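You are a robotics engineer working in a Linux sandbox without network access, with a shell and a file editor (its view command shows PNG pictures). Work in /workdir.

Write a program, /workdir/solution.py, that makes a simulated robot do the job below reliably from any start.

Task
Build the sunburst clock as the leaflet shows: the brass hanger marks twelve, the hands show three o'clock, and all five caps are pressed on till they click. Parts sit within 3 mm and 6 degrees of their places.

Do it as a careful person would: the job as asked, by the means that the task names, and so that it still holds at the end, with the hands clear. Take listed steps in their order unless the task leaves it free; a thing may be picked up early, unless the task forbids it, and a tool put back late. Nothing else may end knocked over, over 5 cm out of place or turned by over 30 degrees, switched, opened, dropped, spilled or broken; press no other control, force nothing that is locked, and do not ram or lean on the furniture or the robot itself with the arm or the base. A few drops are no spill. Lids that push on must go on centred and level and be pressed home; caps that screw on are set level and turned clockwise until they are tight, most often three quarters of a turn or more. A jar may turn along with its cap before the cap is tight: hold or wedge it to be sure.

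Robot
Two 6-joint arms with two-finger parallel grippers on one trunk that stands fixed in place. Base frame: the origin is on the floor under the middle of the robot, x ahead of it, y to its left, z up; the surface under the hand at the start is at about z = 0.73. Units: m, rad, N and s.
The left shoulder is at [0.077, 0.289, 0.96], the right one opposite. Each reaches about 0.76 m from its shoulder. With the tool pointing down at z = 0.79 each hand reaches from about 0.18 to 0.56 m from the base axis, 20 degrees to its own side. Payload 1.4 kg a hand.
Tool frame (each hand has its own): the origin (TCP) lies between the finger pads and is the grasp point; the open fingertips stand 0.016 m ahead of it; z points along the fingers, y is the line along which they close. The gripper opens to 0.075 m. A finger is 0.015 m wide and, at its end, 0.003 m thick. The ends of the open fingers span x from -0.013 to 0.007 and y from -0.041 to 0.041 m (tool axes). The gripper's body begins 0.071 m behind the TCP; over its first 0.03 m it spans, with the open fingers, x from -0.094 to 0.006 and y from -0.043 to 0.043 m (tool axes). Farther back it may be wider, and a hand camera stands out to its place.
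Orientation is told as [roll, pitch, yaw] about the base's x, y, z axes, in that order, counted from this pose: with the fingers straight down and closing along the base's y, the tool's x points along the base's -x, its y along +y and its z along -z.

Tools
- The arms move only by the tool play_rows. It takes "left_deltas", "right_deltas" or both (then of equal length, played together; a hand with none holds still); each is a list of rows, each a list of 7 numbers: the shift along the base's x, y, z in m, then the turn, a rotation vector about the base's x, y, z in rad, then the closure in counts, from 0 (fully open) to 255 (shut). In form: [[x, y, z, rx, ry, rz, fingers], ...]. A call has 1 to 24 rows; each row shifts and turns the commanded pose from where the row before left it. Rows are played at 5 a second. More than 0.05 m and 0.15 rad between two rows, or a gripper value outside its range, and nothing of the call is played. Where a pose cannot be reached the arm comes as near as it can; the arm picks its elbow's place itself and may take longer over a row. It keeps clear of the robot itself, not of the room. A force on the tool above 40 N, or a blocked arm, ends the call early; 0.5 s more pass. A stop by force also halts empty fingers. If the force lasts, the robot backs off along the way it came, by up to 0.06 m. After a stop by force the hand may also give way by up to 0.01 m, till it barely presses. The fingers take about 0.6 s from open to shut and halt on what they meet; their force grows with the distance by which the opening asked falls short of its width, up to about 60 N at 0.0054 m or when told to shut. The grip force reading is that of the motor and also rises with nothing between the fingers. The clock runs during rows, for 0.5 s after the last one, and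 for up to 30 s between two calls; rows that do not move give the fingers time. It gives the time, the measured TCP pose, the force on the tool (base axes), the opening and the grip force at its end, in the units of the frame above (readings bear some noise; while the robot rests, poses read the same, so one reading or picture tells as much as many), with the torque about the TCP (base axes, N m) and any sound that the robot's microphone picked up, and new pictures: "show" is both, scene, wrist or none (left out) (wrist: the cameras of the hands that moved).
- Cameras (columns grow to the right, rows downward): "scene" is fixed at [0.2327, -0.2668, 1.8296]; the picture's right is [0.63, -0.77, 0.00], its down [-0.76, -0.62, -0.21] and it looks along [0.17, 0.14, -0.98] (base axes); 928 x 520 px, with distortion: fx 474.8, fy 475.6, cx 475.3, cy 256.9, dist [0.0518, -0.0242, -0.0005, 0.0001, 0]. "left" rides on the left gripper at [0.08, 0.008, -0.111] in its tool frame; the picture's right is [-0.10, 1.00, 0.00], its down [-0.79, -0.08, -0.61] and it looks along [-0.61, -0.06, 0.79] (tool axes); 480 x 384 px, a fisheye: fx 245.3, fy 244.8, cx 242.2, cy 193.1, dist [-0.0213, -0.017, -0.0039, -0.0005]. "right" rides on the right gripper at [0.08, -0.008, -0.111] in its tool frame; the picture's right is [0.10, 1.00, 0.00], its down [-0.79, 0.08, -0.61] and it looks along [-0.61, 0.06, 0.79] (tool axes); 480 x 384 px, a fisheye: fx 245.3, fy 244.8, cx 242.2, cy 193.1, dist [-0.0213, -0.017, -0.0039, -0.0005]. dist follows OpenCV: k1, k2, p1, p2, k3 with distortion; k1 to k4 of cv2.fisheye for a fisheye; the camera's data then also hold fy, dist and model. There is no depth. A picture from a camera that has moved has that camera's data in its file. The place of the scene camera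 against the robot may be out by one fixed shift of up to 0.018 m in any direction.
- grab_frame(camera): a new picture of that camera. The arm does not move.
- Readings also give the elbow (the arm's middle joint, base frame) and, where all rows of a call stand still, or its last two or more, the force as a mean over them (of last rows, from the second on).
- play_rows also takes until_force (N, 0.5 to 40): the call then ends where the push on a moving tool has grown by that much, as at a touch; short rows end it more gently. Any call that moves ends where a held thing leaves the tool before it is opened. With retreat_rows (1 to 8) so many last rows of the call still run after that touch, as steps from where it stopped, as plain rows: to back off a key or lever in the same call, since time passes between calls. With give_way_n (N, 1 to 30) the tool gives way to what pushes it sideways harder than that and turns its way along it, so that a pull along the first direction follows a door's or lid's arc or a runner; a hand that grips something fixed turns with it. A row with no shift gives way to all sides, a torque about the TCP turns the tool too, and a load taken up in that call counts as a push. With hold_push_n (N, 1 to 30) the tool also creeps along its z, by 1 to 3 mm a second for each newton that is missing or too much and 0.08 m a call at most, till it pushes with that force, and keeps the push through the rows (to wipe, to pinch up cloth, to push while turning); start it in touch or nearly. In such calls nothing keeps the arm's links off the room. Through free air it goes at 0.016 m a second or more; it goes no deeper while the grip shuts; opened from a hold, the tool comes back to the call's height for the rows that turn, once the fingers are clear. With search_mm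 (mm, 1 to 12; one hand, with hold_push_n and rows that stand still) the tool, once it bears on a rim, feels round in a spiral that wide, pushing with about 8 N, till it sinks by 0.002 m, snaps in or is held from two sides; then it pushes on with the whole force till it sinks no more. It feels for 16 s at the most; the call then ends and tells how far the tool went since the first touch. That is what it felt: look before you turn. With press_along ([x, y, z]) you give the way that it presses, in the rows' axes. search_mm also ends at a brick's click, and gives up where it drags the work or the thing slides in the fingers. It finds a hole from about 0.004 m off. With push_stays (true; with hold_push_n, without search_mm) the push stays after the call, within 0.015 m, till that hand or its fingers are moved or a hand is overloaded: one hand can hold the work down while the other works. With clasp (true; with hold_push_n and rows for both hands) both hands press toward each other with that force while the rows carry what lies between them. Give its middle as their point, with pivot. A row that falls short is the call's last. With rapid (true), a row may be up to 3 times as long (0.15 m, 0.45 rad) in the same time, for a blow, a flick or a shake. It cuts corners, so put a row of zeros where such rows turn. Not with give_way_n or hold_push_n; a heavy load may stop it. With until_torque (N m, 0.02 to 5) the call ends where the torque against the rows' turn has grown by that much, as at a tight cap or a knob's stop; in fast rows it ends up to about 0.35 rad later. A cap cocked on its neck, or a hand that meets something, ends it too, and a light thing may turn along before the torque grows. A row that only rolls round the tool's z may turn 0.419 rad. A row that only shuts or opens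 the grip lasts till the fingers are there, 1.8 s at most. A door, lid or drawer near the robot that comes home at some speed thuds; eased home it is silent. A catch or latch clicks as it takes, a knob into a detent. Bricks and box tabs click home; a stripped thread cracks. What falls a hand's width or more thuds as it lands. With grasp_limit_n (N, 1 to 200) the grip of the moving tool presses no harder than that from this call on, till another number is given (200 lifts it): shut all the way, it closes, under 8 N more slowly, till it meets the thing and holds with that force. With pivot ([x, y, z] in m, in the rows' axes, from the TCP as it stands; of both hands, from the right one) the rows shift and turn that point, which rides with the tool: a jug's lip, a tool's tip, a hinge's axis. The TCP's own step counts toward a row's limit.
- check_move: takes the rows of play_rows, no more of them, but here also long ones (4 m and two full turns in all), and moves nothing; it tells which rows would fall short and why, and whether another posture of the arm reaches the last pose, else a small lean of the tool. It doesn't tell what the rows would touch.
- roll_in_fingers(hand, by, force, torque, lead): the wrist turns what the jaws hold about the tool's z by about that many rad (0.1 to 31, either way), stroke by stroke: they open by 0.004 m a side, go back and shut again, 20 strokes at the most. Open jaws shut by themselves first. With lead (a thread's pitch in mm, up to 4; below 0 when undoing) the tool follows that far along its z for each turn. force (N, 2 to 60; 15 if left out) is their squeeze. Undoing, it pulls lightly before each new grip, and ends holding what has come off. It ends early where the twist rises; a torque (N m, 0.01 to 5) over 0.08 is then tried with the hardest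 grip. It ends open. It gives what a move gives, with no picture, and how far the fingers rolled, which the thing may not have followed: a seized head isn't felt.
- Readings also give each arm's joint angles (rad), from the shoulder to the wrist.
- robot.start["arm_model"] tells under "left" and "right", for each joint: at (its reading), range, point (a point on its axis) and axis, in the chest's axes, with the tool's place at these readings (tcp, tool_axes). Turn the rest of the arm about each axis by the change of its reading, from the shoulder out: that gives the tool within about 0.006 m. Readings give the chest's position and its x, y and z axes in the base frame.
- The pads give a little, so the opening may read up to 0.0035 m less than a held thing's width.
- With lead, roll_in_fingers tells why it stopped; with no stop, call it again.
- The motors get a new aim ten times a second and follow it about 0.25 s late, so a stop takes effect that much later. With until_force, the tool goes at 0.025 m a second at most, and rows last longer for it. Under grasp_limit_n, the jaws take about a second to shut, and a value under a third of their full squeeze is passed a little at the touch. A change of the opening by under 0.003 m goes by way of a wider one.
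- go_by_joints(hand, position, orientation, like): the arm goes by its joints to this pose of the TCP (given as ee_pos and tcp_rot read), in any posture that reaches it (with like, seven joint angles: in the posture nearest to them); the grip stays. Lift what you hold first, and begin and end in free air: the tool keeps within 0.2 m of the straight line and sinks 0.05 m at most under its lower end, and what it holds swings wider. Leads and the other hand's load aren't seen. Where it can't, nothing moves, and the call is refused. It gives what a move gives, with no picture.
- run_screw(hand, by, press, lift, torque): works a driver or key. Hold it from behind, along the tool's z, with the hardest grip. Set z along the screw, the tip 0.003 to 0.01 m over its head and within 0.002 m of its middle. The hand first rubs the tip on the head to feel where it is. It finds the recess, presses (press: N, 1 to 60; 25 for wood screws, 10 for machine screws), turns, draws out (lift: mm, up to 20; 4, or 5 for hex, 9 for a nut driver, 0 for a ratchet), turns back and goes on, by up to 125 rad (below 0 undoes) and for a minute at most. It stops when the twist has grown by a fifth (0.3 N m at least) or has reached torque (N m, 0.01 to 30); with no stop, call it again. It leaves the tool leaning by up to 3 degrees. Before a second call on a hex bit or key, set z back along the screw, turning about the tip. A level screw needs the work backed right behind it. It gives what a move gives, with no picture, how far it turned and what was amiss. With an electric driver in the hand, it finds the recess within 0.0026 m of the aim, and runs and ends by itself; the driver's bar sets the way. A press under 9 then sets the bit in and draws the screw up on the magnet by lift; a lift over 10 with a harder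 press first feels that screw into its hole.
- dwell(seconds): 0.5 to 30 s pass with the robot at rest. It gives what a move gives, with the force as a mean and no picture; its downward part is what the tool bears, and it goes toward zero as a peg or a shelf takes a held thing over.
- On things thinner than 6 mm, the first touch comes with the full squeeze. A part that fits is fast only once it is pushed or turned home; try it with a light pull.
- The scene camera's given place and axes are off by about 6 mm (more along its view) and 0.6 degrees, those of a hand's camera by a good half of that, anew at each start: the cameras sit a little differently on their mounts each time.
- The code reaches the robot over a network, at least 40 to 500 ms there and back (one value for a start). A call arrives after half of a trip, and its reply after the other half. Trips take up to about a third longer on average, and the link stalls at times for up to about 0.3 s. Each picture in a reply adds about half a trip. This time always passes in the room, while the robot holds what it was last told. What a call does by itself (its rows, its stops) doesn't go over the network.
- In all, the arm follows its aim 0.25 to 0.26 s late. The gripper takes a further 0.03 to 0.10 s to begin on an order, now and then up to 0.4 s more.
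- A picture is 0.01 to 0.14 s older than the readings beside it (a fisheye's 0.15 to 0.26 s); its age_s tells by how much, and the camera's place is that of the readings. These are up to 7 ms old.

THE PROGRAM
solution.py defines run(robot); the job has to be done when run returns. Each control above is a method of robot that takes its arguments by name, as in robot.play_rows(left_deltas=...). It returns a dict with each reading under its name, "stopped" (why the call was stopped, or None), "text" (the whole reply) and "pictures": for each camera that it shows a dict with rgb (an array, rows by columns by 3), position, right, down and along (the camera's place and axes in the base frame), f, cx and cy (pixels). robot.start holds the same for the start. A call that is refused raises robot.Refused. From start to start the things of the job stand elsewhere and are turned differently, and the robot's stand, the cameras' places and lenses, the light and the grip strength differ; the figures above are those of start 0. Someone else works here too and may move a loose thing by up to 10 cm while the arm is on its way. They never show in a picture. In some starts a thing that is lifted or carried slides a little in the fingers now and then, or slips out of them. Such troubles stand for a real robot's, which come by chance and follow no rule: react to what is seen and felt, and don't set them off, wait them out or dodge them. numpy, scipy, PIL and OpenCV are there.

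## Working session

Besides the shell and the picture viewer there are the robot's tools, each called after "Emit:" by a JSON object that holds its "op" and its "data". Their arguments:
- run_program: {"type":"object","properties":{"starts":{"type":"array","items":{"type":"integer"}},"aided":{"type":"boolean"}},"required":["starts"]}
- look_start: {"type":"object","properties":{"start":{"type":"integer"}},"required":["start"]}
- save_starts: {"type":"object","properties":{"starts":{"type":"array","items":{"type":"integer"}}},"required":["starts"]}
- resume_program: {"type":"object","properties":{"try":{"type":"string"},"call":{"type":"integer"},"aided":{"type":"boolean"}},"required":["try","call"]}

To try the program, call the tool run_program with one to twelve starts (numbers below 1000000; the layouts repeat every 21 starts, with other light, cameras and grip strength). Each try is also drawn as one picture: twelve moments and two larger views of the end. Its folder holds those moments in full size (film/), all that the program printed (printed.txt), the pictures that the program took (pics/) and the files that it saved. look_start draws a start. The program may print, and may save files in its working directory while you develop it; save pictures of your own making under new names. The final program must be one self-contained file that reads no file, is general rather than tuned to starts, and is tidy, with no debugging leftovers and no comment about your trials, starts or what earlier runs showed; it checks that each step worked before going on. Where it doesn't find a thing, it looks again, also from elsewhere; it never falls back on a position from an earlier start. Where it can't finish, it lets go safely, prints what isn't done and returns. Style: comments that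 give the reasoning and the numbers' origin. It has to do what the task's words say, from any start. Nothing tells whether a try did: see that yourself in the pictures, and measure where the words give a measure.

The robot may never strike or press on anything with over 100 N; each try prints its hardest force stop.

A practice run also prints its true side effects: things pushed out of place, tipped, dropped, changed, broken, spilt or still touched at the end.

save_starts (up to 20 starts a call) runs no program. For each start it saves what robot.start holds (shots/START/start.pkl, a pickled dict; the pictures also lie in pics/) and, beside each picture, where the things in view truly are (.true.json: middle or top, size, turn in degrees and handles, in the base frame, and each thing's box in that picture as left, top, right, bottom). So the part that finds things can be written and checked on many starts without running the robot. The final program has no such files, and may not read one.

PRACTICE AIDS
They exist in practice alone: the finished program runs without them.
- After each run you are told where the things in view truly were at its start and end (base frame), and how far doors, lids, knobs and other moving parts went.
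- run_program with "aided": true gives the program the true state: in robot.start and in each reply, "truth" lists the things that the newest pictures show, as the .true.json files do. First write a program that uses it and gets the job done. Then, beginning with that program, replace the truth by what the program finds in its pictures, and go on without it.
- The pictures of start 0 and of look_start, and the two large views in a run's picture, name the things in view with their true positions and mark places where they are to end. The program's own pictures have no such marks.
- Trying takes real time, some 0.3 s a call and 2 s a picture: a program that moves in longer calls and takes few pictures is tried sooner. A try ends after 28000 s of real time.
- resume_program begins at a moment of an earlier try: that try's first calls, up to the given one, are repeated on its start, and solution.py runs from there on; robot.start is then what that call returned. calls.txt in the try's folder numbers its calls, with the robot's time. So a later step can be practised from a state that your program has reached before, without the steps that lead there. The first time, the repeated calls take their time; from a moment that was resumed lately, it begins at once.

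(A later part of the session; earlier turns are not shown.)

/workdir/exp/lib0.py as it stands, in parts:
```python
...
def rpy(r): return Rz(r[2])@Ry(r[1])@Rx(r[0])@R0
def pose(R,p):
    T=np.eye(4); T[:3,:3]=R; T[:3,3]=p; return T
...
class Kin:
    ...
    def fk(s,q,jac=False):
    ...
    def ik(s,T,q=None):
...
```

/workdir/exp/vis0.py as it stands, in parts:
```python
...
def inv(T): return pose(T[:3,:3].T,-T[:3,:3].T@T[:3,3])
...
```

```bash
cd /workdir && export OMP_NUM_THREADS=1; cat > exp/st1.py <<'EOF'
import sys; sys.path.insert(0,'/workdir/exp')
from vis0 import *
np.set_printoptions(precision=1,suppress=True,linewidth=220,formatter={'float':lambda x:'%6.2f'%x})
for run,s,n in (('004_start7',7,45),('005_start1',1,16),('005_start4',4,16)):
    L=pickle.load(open(f'/workdir/runs/{run}/log.pkl','rb')); st=pickle.load(open(f'/workdir/shots/{s}/start.pkl','rb'))
    K=Kin(st,'right'); qp=np.array(st['right_joint angles'])[K.J]
    for e in [e for e in L if e['side']=='right'][:n]:
        d=e['d']; q=np.array(d['right_joint angles'])[K.J]; F,J,_,_=K.fk(q,True); M=pose(rpy(d['right_tcp_rot']),d['right_ee_pos'])
        qc=K.ik(F@inv(M)@e['cmd'],q)[0]
        if e['tag'] not in('zero','y+1','y-1','z+1','z-1'): print('%8s'%e['tag'],'move',np.degrees(qc-qp),'err',np.degrees(q-qc),'tau',J.T@np.r_[d['right_ft_force'],d['right_torque']])
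        qp=q
    print()
EOF
python3 exp/st1.py
```

```text
    high move [ 46.13  40.02 -33.82  -6.03  -0.62  45.79] err [ -0.18  -1.06   1.27  -0.67  -0.18  -0.30] tau [  0.45   1.12   2.40   1.92  -0.11  -0.13]
     mid move [  0.19   3.26   8.63 -11.35   0.25   0.30] err [ -0.19  -0.74  -0.20   0.29  -0.25  -0.30] tau [ -0.29  -0.59  -0.70  -0.33   0.10  -0.06]
     x+1 move [  0.13   0.90   0.01  -0.28   0.18   0.25] err [ -0.13  -0.73  -0.01   0.28  -0.18  -0.25] tau [ -0.30  -0.02   0.70   0.76   0.12  -0.10]
     x+1 move [  0.12   1.11  -0.62   0.09   0.22   0.23] err [ -0.12  -0.76   0.51  -0.04  -0.22  -0.23] tau [ -0.24   0.41   1.68   1.50   0.16  -0.11]
     x+1 move [  0.11   0.98  -0.97   0.18   0.25   0.23] err [ -0.11  -0.69   0.69  -0.18  -0.25  -0.23] tau [ -0.33   1.47   3.09   2.33   0.20  -0.21]
     x+1 move [  0.07   0.92  -1.06   0.31   0.25   0.19] err [ -0.07  -0.92   1.06  -0.31  -0.25  -0.19] tau [  0.24   0.85   2.00   1.61  -0.05  -0.13]
     x-1 move [  0.10   0.67  -0.61   0.11   0.25   0.22] err [ -0.10  -0.67   0.61  -0.11  -0.25  -0.22] tau [ -0.12   0.80   1.76   1.34   0.05  -0.10]
     x-1 move [  0.15   0.57  -0.37   0.04   0.22   0.26] err [ -0.15  -0.57   0.37  -0.10  -0.22  -0.26] tau [ -0.07  -0.40  -0.06   0.23   0.03  -0.07]
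     x-1 move [  0.15   0.33   0.16  -0.07   0.22   0.27] err [ -0.15  -0.33  -0.04   0.07  -0.22  -0.27] tau [ -0.40  -0.35  -0.36  -0.14   0.14  -0.07]
     x-1 move [  0.16  -0.10   0.60  -0.29   0.14   0.27] err [ -0.16  -0.02  -0.20   0.06  -0.14  -0.27] tau [ -0.27  -0.61  -1.00  -0.66   0.09  -0.03]
   yaw45 move [  4.18  -0.82   1.68  -0.82   0.19 -40.87] err [ -0.40   0.65  -0.36   0.25  -0.19   0.48] tau [ -0.11  -0.67  -1.55  -1.18   0.11  -0.08]
   yaw90 move [  3.40  -6.38  10.48  -4.61   0.21 -42.53] err [ -0.20   1.05  -0.57   0.49  -0.21   0.59] tau [ -0.00  -0.64  -1.92  -1.48   0.04  -0.22]
  yaw-45 move [-10.42   0.94  -2.92   0.99   0.33 123.80] err [  0.22   0.84  -0.17   0.10  -0.10  -0.49] tau [  0.04  -0.28  -1.72  -1.52  -0.07   0.21]
  yaw-90 move [ -1.26  -8.11  12.36  -5.07   0.02  44.56] err [  0.06   0.83  -0.39   0.37  -0.02  -0.33] tau [ -0.41  -0.44  -1.69  -1.28   0.11   0.18]
  tilt20 move [  4.35  -7.17  10.79 -24.27  -0.13 -85.33] err [ -0.33   0.87  -0.59   0.66   0.13   0.31] tau [ -0.38  -0.70  -1.96  -1.28   0.15   0.06]
  tilt40 move [  0.28 -14.99  23.41 -29.44  -0.45  -0.25] err [ -0.17   0.73  -0.61   0.74   0.16   0.37] tau [ -0.53  -0.39  -1.78  -1.04   0.25   0.00]
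    near move [  2.46  18.56 -30.70  51.10   0.36   1.77] err [ -0.17  -0.52   0.39   0.01   0.21  -0.45] tau [ -0.27   0.77   2.08   1.41   0.23  -0.17]
near low move [  0.58   2.22   5.77  -7.70  -0.31   0.81] err [ -0.06  -0.79  -0.27   0.43   0.31  -0.35] tau [ -0.21  -0.95  -0.51   0.12   0.11  -0.08]
    shut move [  0.04   0.79   0.30  -0.40  -0.29   0.44] err [ -0.04  -0.79  -0.07   0.29   0.29  -0.04] tau [  0.40  -0.38  -0.01   0.24  -0.14   0.00]
    half move [  0.08   0.93   0.02  -0.27  -0.29   0.02] err [ -0.02  -0.82  -0.02   0.27   0.29  -0.02] tau [ -0.10  -0.38   0.02   0.28   0.05  -0.06]
      up move [ -0.01  -4.47  -5.39  10.18  -0.31   0.05] err [  0.01   0.63   0.57  -0.27   0.31  -0.11] tau [  0.11   0.67   0.23  -0.29  -0.01  -0.00]
   hands move [-29.89  15.15 -18.96 -21.97  -1.50 -29.61] err [  0.21  -0.71   0.34   0.37   0.41   0.21] tau [ -0.13  -0.29   0.50   0.66   0.11   0.05]
   hands move [ -0.26   3.11   2.47  -5.74  -0.36  -0.12] err [  0.15  -0.82  -0.52   0.64   0.36   0.12] tau [  0.37  -1.10  -0.61  -0.09  -0.08   0.10]

     cal move [ 12.49  28.95 -14.61 -28.16   0.86 -48.61] err [ -0.11  -0.53   0.40   0.48   0.23   0.37] tau [ -0.26   0.81   1.65   1.12   0.01   0.25]
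     cal move [  4.18 -12.09  32.44 -31.74   1.38  20.42] err [ -0.34   0.80  -0.36   0.06  -0.29  -0.48] tau [ -0.03  -0.58  -1.64  -0.98   0.02  -0.21]
     cal move [  6.33  18.86 -47.43  28.93  -2.18  55.01] err [ -0.26  -0.07  -0.76   0.75   0.41  -0.40] tau [ -0.16   1.32   2.40   1.75   0.10  -0.00]
     cal move [  4.51 -12.83  19.80 -10.11  -0.76   7.22] err [ -0.10   1.60  -1.98   0.88   0.36  -0.63] tau [  0.31  -0.94  -2.21  -1.53  -0.09  -0.03]
     cal move [  6.68  10.01 -11.07   0.52  -0.45   2.82] err [  0.08  -0.78   1.33   0.28   0.11  -0.02] tau [  0.09   1.00   2.64   2.10  -0.03  -0.03]
     cal move [  8.46   9.14 -19.42  19.74   0.84 -31.56] err [ -0.15  -0.72   0.63  -0.43  -0.49   0.33] tau [ -0.20   1.27   2.14   1.65  -0.07   0.20]
     cal move [ -2.87  -0.25  -0.33  -4.54  -2.17  84.94] err [  0.06   1.22  -0.93   0.65  -0.06  -0.66] tau [  0.48  -0.81  -1.88  -1.62  -0.08   0.22]
     cal move [  4.98 -10.78  15.27  -9.82   1.41 -43.97] err [ -0.23   0.99  -0.77   0.54  -0.38   0.48] tau [  0.05  -0.96  -2.21  -1.68  -0.07   0.11]
     cal move [  7.29   6.17  -1.84   6.99   2.15 -76.66] err [ -0.30  -0.56  -0.40  -0.18  -0.55   0.34] tau [ -0.16  -0.68  -0.50  -0.13   0.08   0.01]
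     cal move [ -2.33  -2.66  11.57   2.15  -0.96  74.02] err [  0.32   1.45  -1.43   0.71   0.56  -0.56] tau [  0.23  -0.46  -1.83  -1.56  -0.00  -0.03]
     cal move [ 11.31 -35.48  37.98 -15.37   1.45 -55.42] err [ -0.20   0.76  -0.63   0.36   0.10   0.31] tau [ -0.15  -0.36  -1.52  -1.02   0.11  -0.11]
     cal move [ -6.68  25.61 -37.10   5.43  -0.92  23.64] err [  0.03  -0.12  -0.20   0.30   0.23  -0.54] tau [  0.58   1.04   2.15   1.52  -0.20   0.18]
     cal move [ -1.43   6.70  -2.60  -9.39  -0.86  16.55] err [  0.17  -0.17  -0.20   0.79   0.29  -0.56] tau [  0.16   0.46   1.47   1.22  -0.04   0.00]
     cal move [ -3.25  12.52 -21.40  36.43  -0.90  68.98] err [  0.22   0.14  -1.06   0.64   0.39  -0.68] tau [  0.49   1.49   2.33   1.77   0.08  -0.33]
     cal move [  5.75 -33.16  41.42  -6.73  -0.22   3.93] err [ -0.02   1.36   0.17  -0.38   0.10  -0.32] tau [ -0.37   0.99   1.15   0.27   0.41  -0.14]
     cal move [ 17.09 -22.33  34.24 -39.42   3.78 -139.40] err [  0.39   0.73  -0.66   0.46   0.75   0.63] tau [  0.66  -0.31  -1.47  -0.96  -0.27  -0.11]

     cal move [ -5.17  42.46 -45.57  -6.08  -1.56  95.54] err [  0.13  -0.75   0.59  -0.34  -0.05  -0.37] tau [  0.01   1.38   2.45   2.02   0.15  -0.42]
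     cal move [  8.03   8.76 -17.83   7.86   0.16 -15.94] err [ -0.12  -1.37   1.91  -1.16  -0.33   0.64] tau [  0.14   0.90   2.03   2.18  -0.00  -0.27]
     cal move [ 13.89 -42.32  72.83 -48.14   4.52 -122.25] err [ -0.25   0.78  -0.29   0.13   0.24   0.26] tau [  0.06  -0.34  -1.23  -0.76   0.01  -0.09]
     cal move [ -4.63  -2.18  -0.07  12.33  -4.26  85.43] err [ -0.07   0.58  -0.33  -0.53   0.36  -0.63] tau [ -0.02  -0.58  -1.74  -1.18   0.03   0.00]
     cal move [ 16.89  25.18 -27.50  24.28  -0.03 -73.90] err [ -0.39  -0.78   0.57  -0.44  -0.54   0.39] tau [ -0.26   0.16   1.24   1.09   0.00   0.24]
     cal move [ -4.37 -19.10  21.74 -32.44  -2.26 127.76] err [ -0.56   0.82  -0.54   0.53  -0.67  -0.74] tau [ -0.45  -0.37  -1.52  -1.04   0.13   0.13]
     cal move [  7.55  39.47 -66.61  45.86   3.10 -14.75] err [ -0.33  -2.05   3.01  -1.80  -0.18   0.26] tau [  0.63   1.76   3.31   3.23  -0.06  -0.44]
     cal move [  8.75 -47.20  74.14 -25.20   0.59 -42.85] err [ -0.39   0.50  -0.46   0.45  -0.19   0.17] tau [ -0.12  -0.20  -1.13  -0.80   0.02   0.01]
     cal move [  7.12  16.75  -7.97 -13.88   1.54 -80.55] err [ -0.47  -0.76   0.70   0.64   0.12   0.10] tau [ -0.44   0.52   1.55   1.06   0.12   0.22]
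     cal move [ -3.95  36.79 -71.41  34.64  -0.70  34.90] err [  0.11  -0.29  -1.07   0.66   0.13  -0.58] tau [  0.31   1.92   2.74   2.56  -0.14   0.27]
     cal move [  6.87 -46.19  65.93 -11.84  -0.61  19.83] err [ -0.28  -0.11   0.24  -0.54   0.21  -0.64] tau [ -0.38  -0.55  -1.65  -1.16   0.32  -0.22]
     cal move [  5.95  -2.77  28.91 -41.47   2.15 -37.20] err [ -0.50  -0.03  -0.43   0.45  -0.03   0.19] tau [ -0.11  -0.53  -1.27  -0.67   0.06  -0.06]
     cal move [-15.06  17.56 -24.86  11.83  -4.07 123.42] err [  0.16  -0.49  -0.12   0.26   0.75  -0.41] tau [  0.30   0.04   0.92   0.72  -0.10  -0.16]
     cal move [ 10.27   4.33 -13.75   2.51   2.47 -112.27] err [ -0.47   0.60  -0.34   0.30   0.34   0.20] tau [ -0.08  -0.01  -0.20  -0.18   0.01   0.07]
     cal move [  0.09  -6.70   4.35  26.82  -1.70  76.90] err [ -0.20   0.51   0.06  -0.41   0.50  -0.69] tau [ -0.13  -0.34  -1.48  -1.16   0.09   0.07]
     cal move [  6.70  -7.03  -1.44  -1.44  -0.47 -43.67] err [ -0.68   0.73   0.24   0.47   0.30  -0.05] tau [ -0.41   0.38   0.06  -0.18   0.21  -0.04]
```

```bash
cd /workdir
cat > src/10_geometry.py <<'EOF'
import cv2
import numpy as np
from scipy.spatial.transform import Rotation

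MM = 0.001
DEG = np.pi / 180


# ---------------------------------------------------------------- rigid motions (4 x 4, or stacks of them)

def spin(axis, angle):
    angle = np.asarray(angle, float)
    T = np.zeros(angle.shape + (4, 4)) + np.eye(4)
    i, j = (axis + 1) % 3, (axis + 2) % 3
    T[..., i, i] = T[..., j, j] = np.cos(angle)
    T[..., j, i] = np.sin(angle)
    T[..., i, j] = -np.sin(angle)
    return T


def rx(angle):
    return spin(0, angle)


def ry(angle):
    return spin(1, angle)


def rz(angle):
    return spin(2, angle)


def shift(x=0.0, y=0.0, z=0.0):
    xyz = np.stack(np.broadcast_arrays(x, y, z), -1)
    T = np.zeros(xyz.shape[:-1] + (4, 4)) + np.eye(4)
    T[..., :3, 3] = xyz
    return T


def inverse(T):
    return np.linalg.inv(T)


def apply(T, points):
    return points @ np.swapaxes(T[..., :3, :3], -1, -2) + T[..., None, :3, 3] if np.ndim(points) > 1 \
        else T[..., :3, :3] @ points + T[..., :3, 3]


def nudge(T, step):
    """T shifted by step[:3] and turned about its own origin by step[3:], both in the outer axes."""
    out = T.copy()
    out[:3, :3] = cv2.Rodrigues(np.asarray(step[3:], float))[0] @ T[:3, :3]
    out[:3, 3] += step[:3]
    return out


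def difference(A, B):
    """The step for which nudge(B, step) is A."""
    turn = Rotation.from_matrix(A[..., :3, :3] @ np.swapaxes(B[..., :3, :3], -1, -2)).as_rotvec()
    return np.concatenate([A[..., :3, 3] - B[..., :3, 3], turn], -1)


def wrap(angle, period=2 * np.pi):
    return (angle + period / 2) % period - period / 2


def heading(T):
    return np.arctan2(T[..., 1, 0], T[..., 0, 0])


def slope(T):
    """Angle between the z axis of T and the vertical."""
    return np.arccos(np.clip(T[..., 2, 2], -1, 1))


def norm(v):
    return np.linalg.norm(v, axis=-1)


DOWN = ry(np.pi)  # the tool with its fingers straight down, closing along y
EOF
cat > src/20_kinematics.py <<'EOF'


# ---------------------------------------------------------------- kinematics

class Chain:
    """Closed-form kinematics of one arm, with its sizes taken from robot.start["arm_model"].

    Joints: azimuth, shoulder, elbow (0 when stretched), wrist pitch, wrist side, roll.
    """

    def __init__(self, start, side):
        model = start["arm_model"][side]
        real = [0, 1, 3, 4, 5, 6]
        point = np.array(model["point"])[real] + start["chest position"]
        axis = np.array(model["axis"])[real]
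        tool = shift(*(np.array(model["tcp"]) + start["chest position"]))
        tool[:3, :3] = np.array(model["tool_axes"]).T
        # The side and roll axes cross in the wrist's middle.
        wrist = point[5] + axis[5] * ((point[4] - point[5]) @ axis[5])
        self.root = np.r_[point[0, :2], point[1, 2]]
        self.offset = norm(point[1] - self.root)
        self.links = norm(np.diff([point[1], point[2], point[3], wrist], axis=0))
        self.tcp = -apply(inverse(tool), wrist)
        at = self.joints(tool)
        spare = np.array(model["range"])[real] - np.array(model["at"])[real, None]
        half = np.diff(spare)[:, 0] / 2
        self.low = np.r_[-2.0, at[1], 0.0, at[3], -half[4:]] + spare[:, 0] * [0, 1, 0, 1, 0, 0]
        self.high = np.r_[2.0, at[1:4] + spare[1:4, 1], half[4:]]

    def pose(self, q):
        q = np.moveaxis(q, -1, 0)
        T = shift(*self.root) @ rz(q[0]) @ shift(self.offset)
        for angle, length in zip(q[1:4], self.links):
            T = T @ ry(angle) @ shift(z=length)
        return T @ rx(q[4]) @ rz(q[5]) @ shift(*self.tcp)

    def joints(self, T):
        """Elbow-up joint angles; out of reach the elbow comes out below 0."""
        wrist = apply(T, -self.tcp) - self.root
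        azimuth = np.arctan2(wrist[..., 1], wrist[..., 0])
        R = rz(-azimuth) @ T
        pitch = np.arctan2(R[..., 0, 2], R[..., 2, 2]) % (2 * np.pi)
        a, b, c = self.links
        r = np.hypot(wrist[..., 0], wrist[..., 1]) - self.offset - c * np.sin(pitch)
        z = wrist[..., 2] - c * np.cos(pitch)
        cosine = (r * r + z * z - a * a - b * b) / (2 * a * b)
        elbow = np.where(cosine > 1, 1 - cosine, np.arccos(np.clip(cosine, -1, 1)))
        shoulder = np.arctan2(r, z) - np.arctan2(b * np.sin(elbow), a + b * np.cos(elbow))
        return np.stack([azimuth, shoulder, elbow, pitch - shoulder - elbow,
                         -np.arcsin(np.clip(R[..., 1, 2], -1, 1)), np.arctan2(R[..., 1, 0], R[..., 1, 1])], -1)

    def margin(self, q):
        """Least distance of a joint from its limits; the elbow is kept a further 0.2 rad off the stretched arm."""
        return np.minimum(q - self.low - [0, 0, 0.2, 0, 0, 0], self.high - q).min(-1)
EOF
cat > exp/e3.py <<'EOF'

import pickle
LOG=[]
def readpose(d,side):
    r=d[side+'_tcp_rot']; return shift(*d[side+'_ee_pos'])@rz(r[2])@ry(r[1])@rx(r[0])@DOWN
class A:
    def __init__(s,robot,side):
        s.r=robot;s.side=side;s.k=Chain(robot.start,side);s.cmd=readpose(robot.start,side);s.q=s.k.joints(s.cmd);s.grip=0
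    def play(s,poses,tag,**kw):
        rows=[]
        for T in poses: rows.append(difference(T,s.cmd).tolist()+[s.grip]); s.cmd=T
        while rows:
            d=s.r.play_rows(**{s.side+'_deltas':rows[:24]},**(kw if len(rows)<=24 else {})); rows=rows[24:]
        s.took(d,tag); return d
    def took(s,d,tag):
        s.M=readpose(d,s.side); s.q=s.k.joints(s.M); LOG.append(dict(side=s.side,tag=tag,cmd=s.cmd,d=d,q=s.q,qc=s.k.joints(s.cmd)))
    def go(s,q,tag,hold=2,**kw):
        q0=s.k.joints(s.cmd)
        for n in range(1,200):
            P=s.k.pose(q0+np.linspace(0,1,n+1)[:,None]*(q-q0)); D=difference(P[1:],P[:-1])
            if norm(D[:,:3]).max()<.045 and norm(D[:,3:]).max()<.145: break
        return s.play(list(P[1:])+[P[-1]]*hold,tag,**kw)
    def to(s,T,tag,**k):
        q=s.k.joints(T); assert s.k.margin(q)>0,(tag,q); return s.go(q,tag,**k)
def run(robot):
    R=A(robot,'right');L=A(robot,'left')
    DB=np.array([.25,.8,.5,.35,.3,.4])*DEG
    rng=np.random.default_rng(1)
    for yaw in (0,-30,30,65,-60):
        L.to(shift(.245,.445,1.0-.03)@rz((23+yaw)*DEG)@DOWN,'side',show='scene')
    L.grip=255
    L.to(shift(.245,.445,1.0-.03)@rz((23-60)*DEG)@DOWN,'side',show='scene',hold=4)
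    L.to(shift(.36,.25,.95)@rz(75*DEG)@DOWN,'cam',show='scene')
    for P in (shift(.50,-.19,.84)@ry(-15*DEG)@DOWN,shift(.44,-.27,.84)@rz(70*DEG)@DOWN):
        R.to(shift(z=.03)@P,'up'); R.to(P,'down')
        for i in range(8):
            T=shift(*(rng.normal(size=3)*[.0015,.0015,.002]))@P; qt=R.k.joints(T)
            for it in range(4):
                e=qt-R.q; qc=R.k.joints(R.cmd)
                s=np.sign(e); move=np.abs(e)>np.array([.02,.05,.05,.03,.03,.1])*DEG
                lead=np.maximum((qc-R.q)*s,0.8*DB)
                R.go(np.where(move,qt+s*np.minimum(lead,1.6*DB),R.q+np.clip(qc-R.q,-.4*DB,.4*DB)),'fine',hold=1); LOG[-1]['qt']=qt; LOG[-1]['T']=T; LOG[-1]['it']=it
        for i in range(6):
            R.to(shift(z=.02)@P,'ilc up',hold=0); R.to(P,'ilc down',hold=1)
    P=shift(.40,-.33,.80)@DOWN
    R.grip=255; R.to(shift(z=.03)@P,'over'); R.to(P,'over')
    d=R.play([shift(z=-.005*i)@P for i in range(1,13)],'touch',until_force=5); print(d['text'].split('right_ee_pos')[0][:300],'|',d['stopped'],R.M[:3,3],d['right_ft_force'])
    R.cmd=R.M.copy()
    for i in range(2): d=R.play([R.cmd]*2,'still'); print(R.M[:3,3],d['right_ft_force'])
    P=R.cmd.copy()
    for z in (.05,.025,.05,.025): d=R.play([shift(z=(z+R.cmd[2,3]-P[2,3])/2)@P,shift(z=z)@P]+[shift(z=z)@P]*2,'updown'); print(z,np.round(difference(R.M,R.cmd)[:3]*1e3,1),d['right_ft_force'])
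    P=shift(.40,-.33,.83)@DOWN
    t=d['clock']; d=robot.go_by_joints(hand='right',position=[.4,-.33,.83],orientation=[0,0,0]); R.cmd=P; R.took(d,'gbj'); print('gbj',d['clock']-t,np.round(difference(R.M,R.cmd)[:3]*1e3,1))
    for z in (.025,0,.025,0): d=R.play([shift(z=z)@P]*3,'updown'); print(z,np.round(difference(R.M,R.cmd)[:3]*1e3,1),d['right_ft_force'])
    pickle.dump(LOG,open('log.pkl','wb'))
EOF
cat src/10* src/20* exp/e3.py > solution.py; python3 - <<'EOF'
exec(open('/workdir/solution.py').read())
np.set_printoptions(precision=4,suppress=True)
st=pickle.load(open('/workdir/shots/4/start.pkl','rb'))
for side in ('left','right'):
    k=Chain(st,side); T=readpose(st,side); q=k.joints(T); print(k.root,k.offset,k.links,k.tcp,k.low,k.high,q,st[side+'_joint angles'],difference(k.pose(q),T))
k=Chain(st,'left')
for yaw in (0,-30,30,65,-60): print(k.margin(k.joints(shift(.245,.445,1.0-.03)@rz((23+yaw)*DEG)@DOWN)))
print(k.margin(k.joints(shift(.36,.25,.95)@rz(75*DEG)@DOWN)))
EOF
```

```text
[0.0601 0.3    0.96  ] 0.019960210419732553 [0.264  0.2522 0.074 ] [ 0.0441 -0.0001  0.1662] [-2.     -1.5357  0.     -1.2959 -1.5359 -2.0595] [2.     2.0597 2.8141 1.7758 1.5359 2.0595] [-0.5003  0.214   1.1624  1.7438  0.01   -0.4963] [0.499, 0.215, 0.0, 1.401, 1.504, 1.56, 0.496] [ 0.  0.  0. -0. -0. -0.]
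[ 0.0601 -0.3     0.96  ] 0.02003247363657319 [0.264  0.2522 0.074 ] [0.044  0.     0.1663] [-2.     -1.5359  0.     -1.2953 -1.5359 -2.0595] [2.     2.0595 2.8137 1.7764 1.5359 2.0595] [-0.5327  0.097   1.4716  1.5735  0.013  -0.5278] [-0.532, 0.098, 0.0, 1.712, 1.332, 1.583, -0.527] [ 0.  0. -0. -0. -0. -0.]
0.25937731670132
0.25953144765677827
0.259376435314312
0.2593417439230912
0.2560506502624136
0.3265034531425173
```

```bash
cd /workdir; ls -la . src exp runs; cat src/10_geometry.py src/20_kinematics.py
```

```text
.:
total 48
drwxr-xr-x  9 agent agent 4096 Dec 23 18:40 .
drwxr-xr-x 22 root  root  4096 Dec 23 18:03 ..
drwxr-xr-x  2 agent agent 4096 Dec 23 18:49 exp
drwxr-xr-x  2 agent agent 4096 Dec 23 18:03 pics
drwxr-xr-x  8 agent agent 4096 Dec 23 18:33 runs
drwxr-xr-x 42 agent agent 4096 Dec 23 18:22 shots
-rw-r--r--  1 agent agent 7972 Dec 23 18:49 solution.py
drwxr-xr-x  2 agent agent 4096 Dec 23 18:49 src
drwxr-xr-x  3 agent agent 4096 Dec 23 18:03 start0
drwxr-xr-x  2 agent agent 4096 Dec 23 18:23 view

exp:
total 341316
drwxr-xr-x 2 agent agent     4096 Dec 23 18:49 .
drwxr-xr-x 9 agent agent     4096 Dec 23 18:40 ..
-rw-r--r-- 1 agent agent     2229 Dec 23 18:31 ba1.py
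-rw-r--r-- 1 agent agent 93194270 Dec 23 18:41 cal1.pkl
-rw-r--r-- 1 agent agent     2581 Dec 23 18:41 cal1.py
-rw-r--r-- 1 agent agent 85406827 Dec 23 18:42 cal2.pkl
-rw-r--r-- 1 agent agent     4059 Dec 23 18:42 cal2.py
-rw-r--r-- 1 agent agent 85406827 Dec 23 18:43 cal3.pkl
-rw-r--r-- 1 agent agent     4050 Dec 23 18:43 cal3.py
-rw-r--r-- 1 agent agent 85406827 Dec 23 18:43 cal3l.pkl
-rw-r--r-- 1 agent agent     1829 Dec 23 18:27 e1.py
-rw-r--r-- 1 agent agent     1376 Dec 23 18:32 e2.py
-rw-r--r-- 1 agent agent     3295 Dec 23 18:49 e3.py
-rw-r--r-- 1 agent agent     1351 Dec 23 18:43 kin1.py
-rw-r--r-- 1 agent agent      810 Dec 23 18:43 kin2.py
-rw-r--r-- 1 agent agent     2057 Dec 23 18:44 kin3.py
-rw-r--r-- 1 agent agent     4771 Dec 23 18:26 lib0.py
-rw-r--r-- 1 agent agent      691 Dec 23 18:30 mont.py
-rw-r--r-- 1 agent agent      867 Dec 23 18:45 st1.py
-rw-r--r-- 1 agent agent     5403 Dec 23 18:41 vis0.py

runs:
total 32
drwxr-xr-x 8 agent agent 4096 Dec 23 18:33 .
drwxr-xr-x 9 agent agent 4096 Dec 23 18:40 ..
drwxr-xr-x 3 agent agent 4096 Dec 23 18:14 002_start1
drwxr-xr-x 4 agent agent 4096 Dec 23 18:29 004_start7
drwxr-xr-x 4 agent agent 4096 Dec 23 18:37 005_start1
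drwxr-xr-x 4 agent agent 4096 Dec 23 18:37 005_start2
drwxr-xr-x 4 agent agent 4096 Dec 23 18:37 005_start3
drwxr-xr-x 4 agent agent 4096 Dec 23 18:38 005_start4

src:
total 16
drwxr-xr-x 2 agent agent 4096 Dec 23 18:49 .
drwxr-xr-x 9 agent agent 4096 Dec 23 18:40 ..
-rw-r--r-- 1 agent agent 1947 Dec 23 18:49 10_geometry.py
-rw-r--r-- 1 agent agent 2730 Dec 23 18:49 20_kinematics.py
import cv2
import numpy as np
from scipy.spatial.transform import Rotation

MM = 0.001
DEG = np.pi / 180


# ---------------------------------------------------------------- rigid motions (4 x 4, or stacks of them)

def spin(axis, angle):
    angle = np.asarray(angle, float)
    T = np.zeros(angle.shape + (4, 4)) + np.eye(4)
    i, j = (axis + 1) % 3, (axis + 2) % 3
    T[..., i, i] = T[..., j, j] = np.cos(angle)
    T[..., j, i] = np.sin(angle)
    T[..., i, j] = -np.sin(angle)
    return T


def rx(angle):
    return spin(0, angle)


def ry(angle):
    return spin(1, angle)


def rz(angle):
    return spin(2, angle)


def shift(x=0.0, y=0.0, z=0.0):
    xyz = np.stack(np.broadcast_arrays(x, y, z), -1)
    T = np.zeros(xyz.shape[:-1] + (4, 4)) + np.eye(4)
    T[..., :3, 3] = xyz
    return T


def inverse(T):
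    return np.linalg.inv(T)


def apply(T, points):
    return points @ np.swapaxes(T[..., :3, :3], -1, -2) + T[..., None, :3, 3] if np.ndim(points) > 1 \
        else T[..., :3, :3] @ points + T[..., :3, 3]


def nudge(T, step):
    """T shifted by step[:3] and turned about its own origin by step[3:], both in the outer axes."""
    out = T.copy()
    out[:3, :3] = cv2.Rodrigues(np.asarray(step[3:], float))[0] @ T[:3, :3]
    out[:3, 3] += step[:3]
    return out


def difference(A, B):
    """The step for which nudge(B, step) is A."""
    turn = Rotation.from_matrix(A[..., :3, :3] @ np.swapaxes(B[..., :3, :3], -1, -2)).as_rotvec()
    return np.concatenate([A[..., :3, 3] - B[..., :3, 3], turn], -1)


def wrap(angle, period=2 * np.pi):
    return (angle + period / 2) % period - period / 2


def heading(T):
    return np.arctan2(T[..., 1, 0], T[..., 0, 0])


def slope(T):
    """Angle between the z axis of T and the vertical."""
    return np.arccos(np.clip(T[..., 2, 2], -1, 1))


def norm(v):
    return np.linalg.norm(v, axis=-1)


DOWN = ry(np.pi)  # the tool with its fingers straight down, closing along y


# ---------------------------------------------------------------- kinematics

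class Chain:
    """Closed-form kinematics of one arm, with its sizes taken from robot.start["arm_model"].

    Joints: azimuth, shoulder, elbow (0 when stretched), wrist pitch, wrist side, roll.
    """

    def __init__(self, start, side):
        model = start["arm_model"][side]
        real = [0, 1, 3, 4, 5, 6]
        point = np.array(model["point"])[real] + start["chest position"]
        axis = np.array(model["axis"])[real]
        tool = shift(*(np.array(model["tcp"]) + start["chest position"]))
        tool[:3, :3] = np.array(model["tool_axes"]).T
        # The side and roll axes cross in the wrist's middle.
        wrist = point[5] + axis[5] * ((point[4] - point[5]) @ axis[5])
        self.root = np.r_[point[0, :2], point[1, 2]]
        self.offset = norm(point[1] - self.root)
        self.links = norm(np.diff([point[1], point[2], point[3], wrist], axis=0))
        self.tcp = -apply(inverse(tool), wrist)
        at = self.joints(tool)
        spare = np.array(model["range"])[real] - np.array(model["at"])[real, None]
        half = np.diff(spare)[:, 0] / 2
        self.low = np.r_[-2.0, at[1], 0.0, at[3], -half[4:]] + spare[:, 0] * [0, 1, 0, 1, 0, 0]
        self.high = np.r_[2.0, at[1:4] + spare[1:4, 1], half[4:]]

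    def pose(self, q):
        q = np.moveaxis(q, -1, 0)
        T = shift(*self.root) @ rz(q[0]) @ shift(self.offset)
        for angle, length in zip(q[1:4], self.links):
            T = T @ ry(angle) @ shift(z=length)
        return T @ rx(q[4]) @ rz(q[5]) @ shift(*self.tcp)

    def joints(self, T):
        """Elbow-up joint angles; out of reach the elbow comes out below 0."""
        wrist = apply(T, -self.tcp) - self.root
        azimuth = np.arctan2(wrist[..., 1], wrist[..., 0])
        R = rz(-azimuth) @ T
        pitch = np.arctan2(R[..., 0, 2], R[..., 2, 2]) % (2 * np.pi)
        a, b, c = self.links
        r = np.hypot(wrist[..., 0], wrist[..., 1]) - self.offset - c * np.sin(pitch)
        z = wrist[..., 2] - c * np.cos(pitch)
        cosine = (r * r + z * z - a * a - b * b) / (2 * a * b)
        elbow = np.where(cosine > 1, 1 - cosine, np.arccos(np.clip(cosine, -1, 1)))
        shoulder = np.arctan2(r, z) - np.arctan2(b * np.sin(elbow), a + b * np.cos(elbow))
        return np.stack([azimuth, shoulder, elbow, pitch - shoulder - elbow,
                         -np.arcsin(np.clip(R[..., 1, 2], -1, 1)), np.arctan2(R[..., 1, 0], R[..., 1, 1])], -1)

    def margin(self, q):
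        """Least distance of a joint from its limits; the elbow is kept a further 0.2 rad off the stretched arm."""
        return np.minimum(q - self.low - [0, 0, 0.2, 0, 0, 0], self.high - q).min(-1)
```

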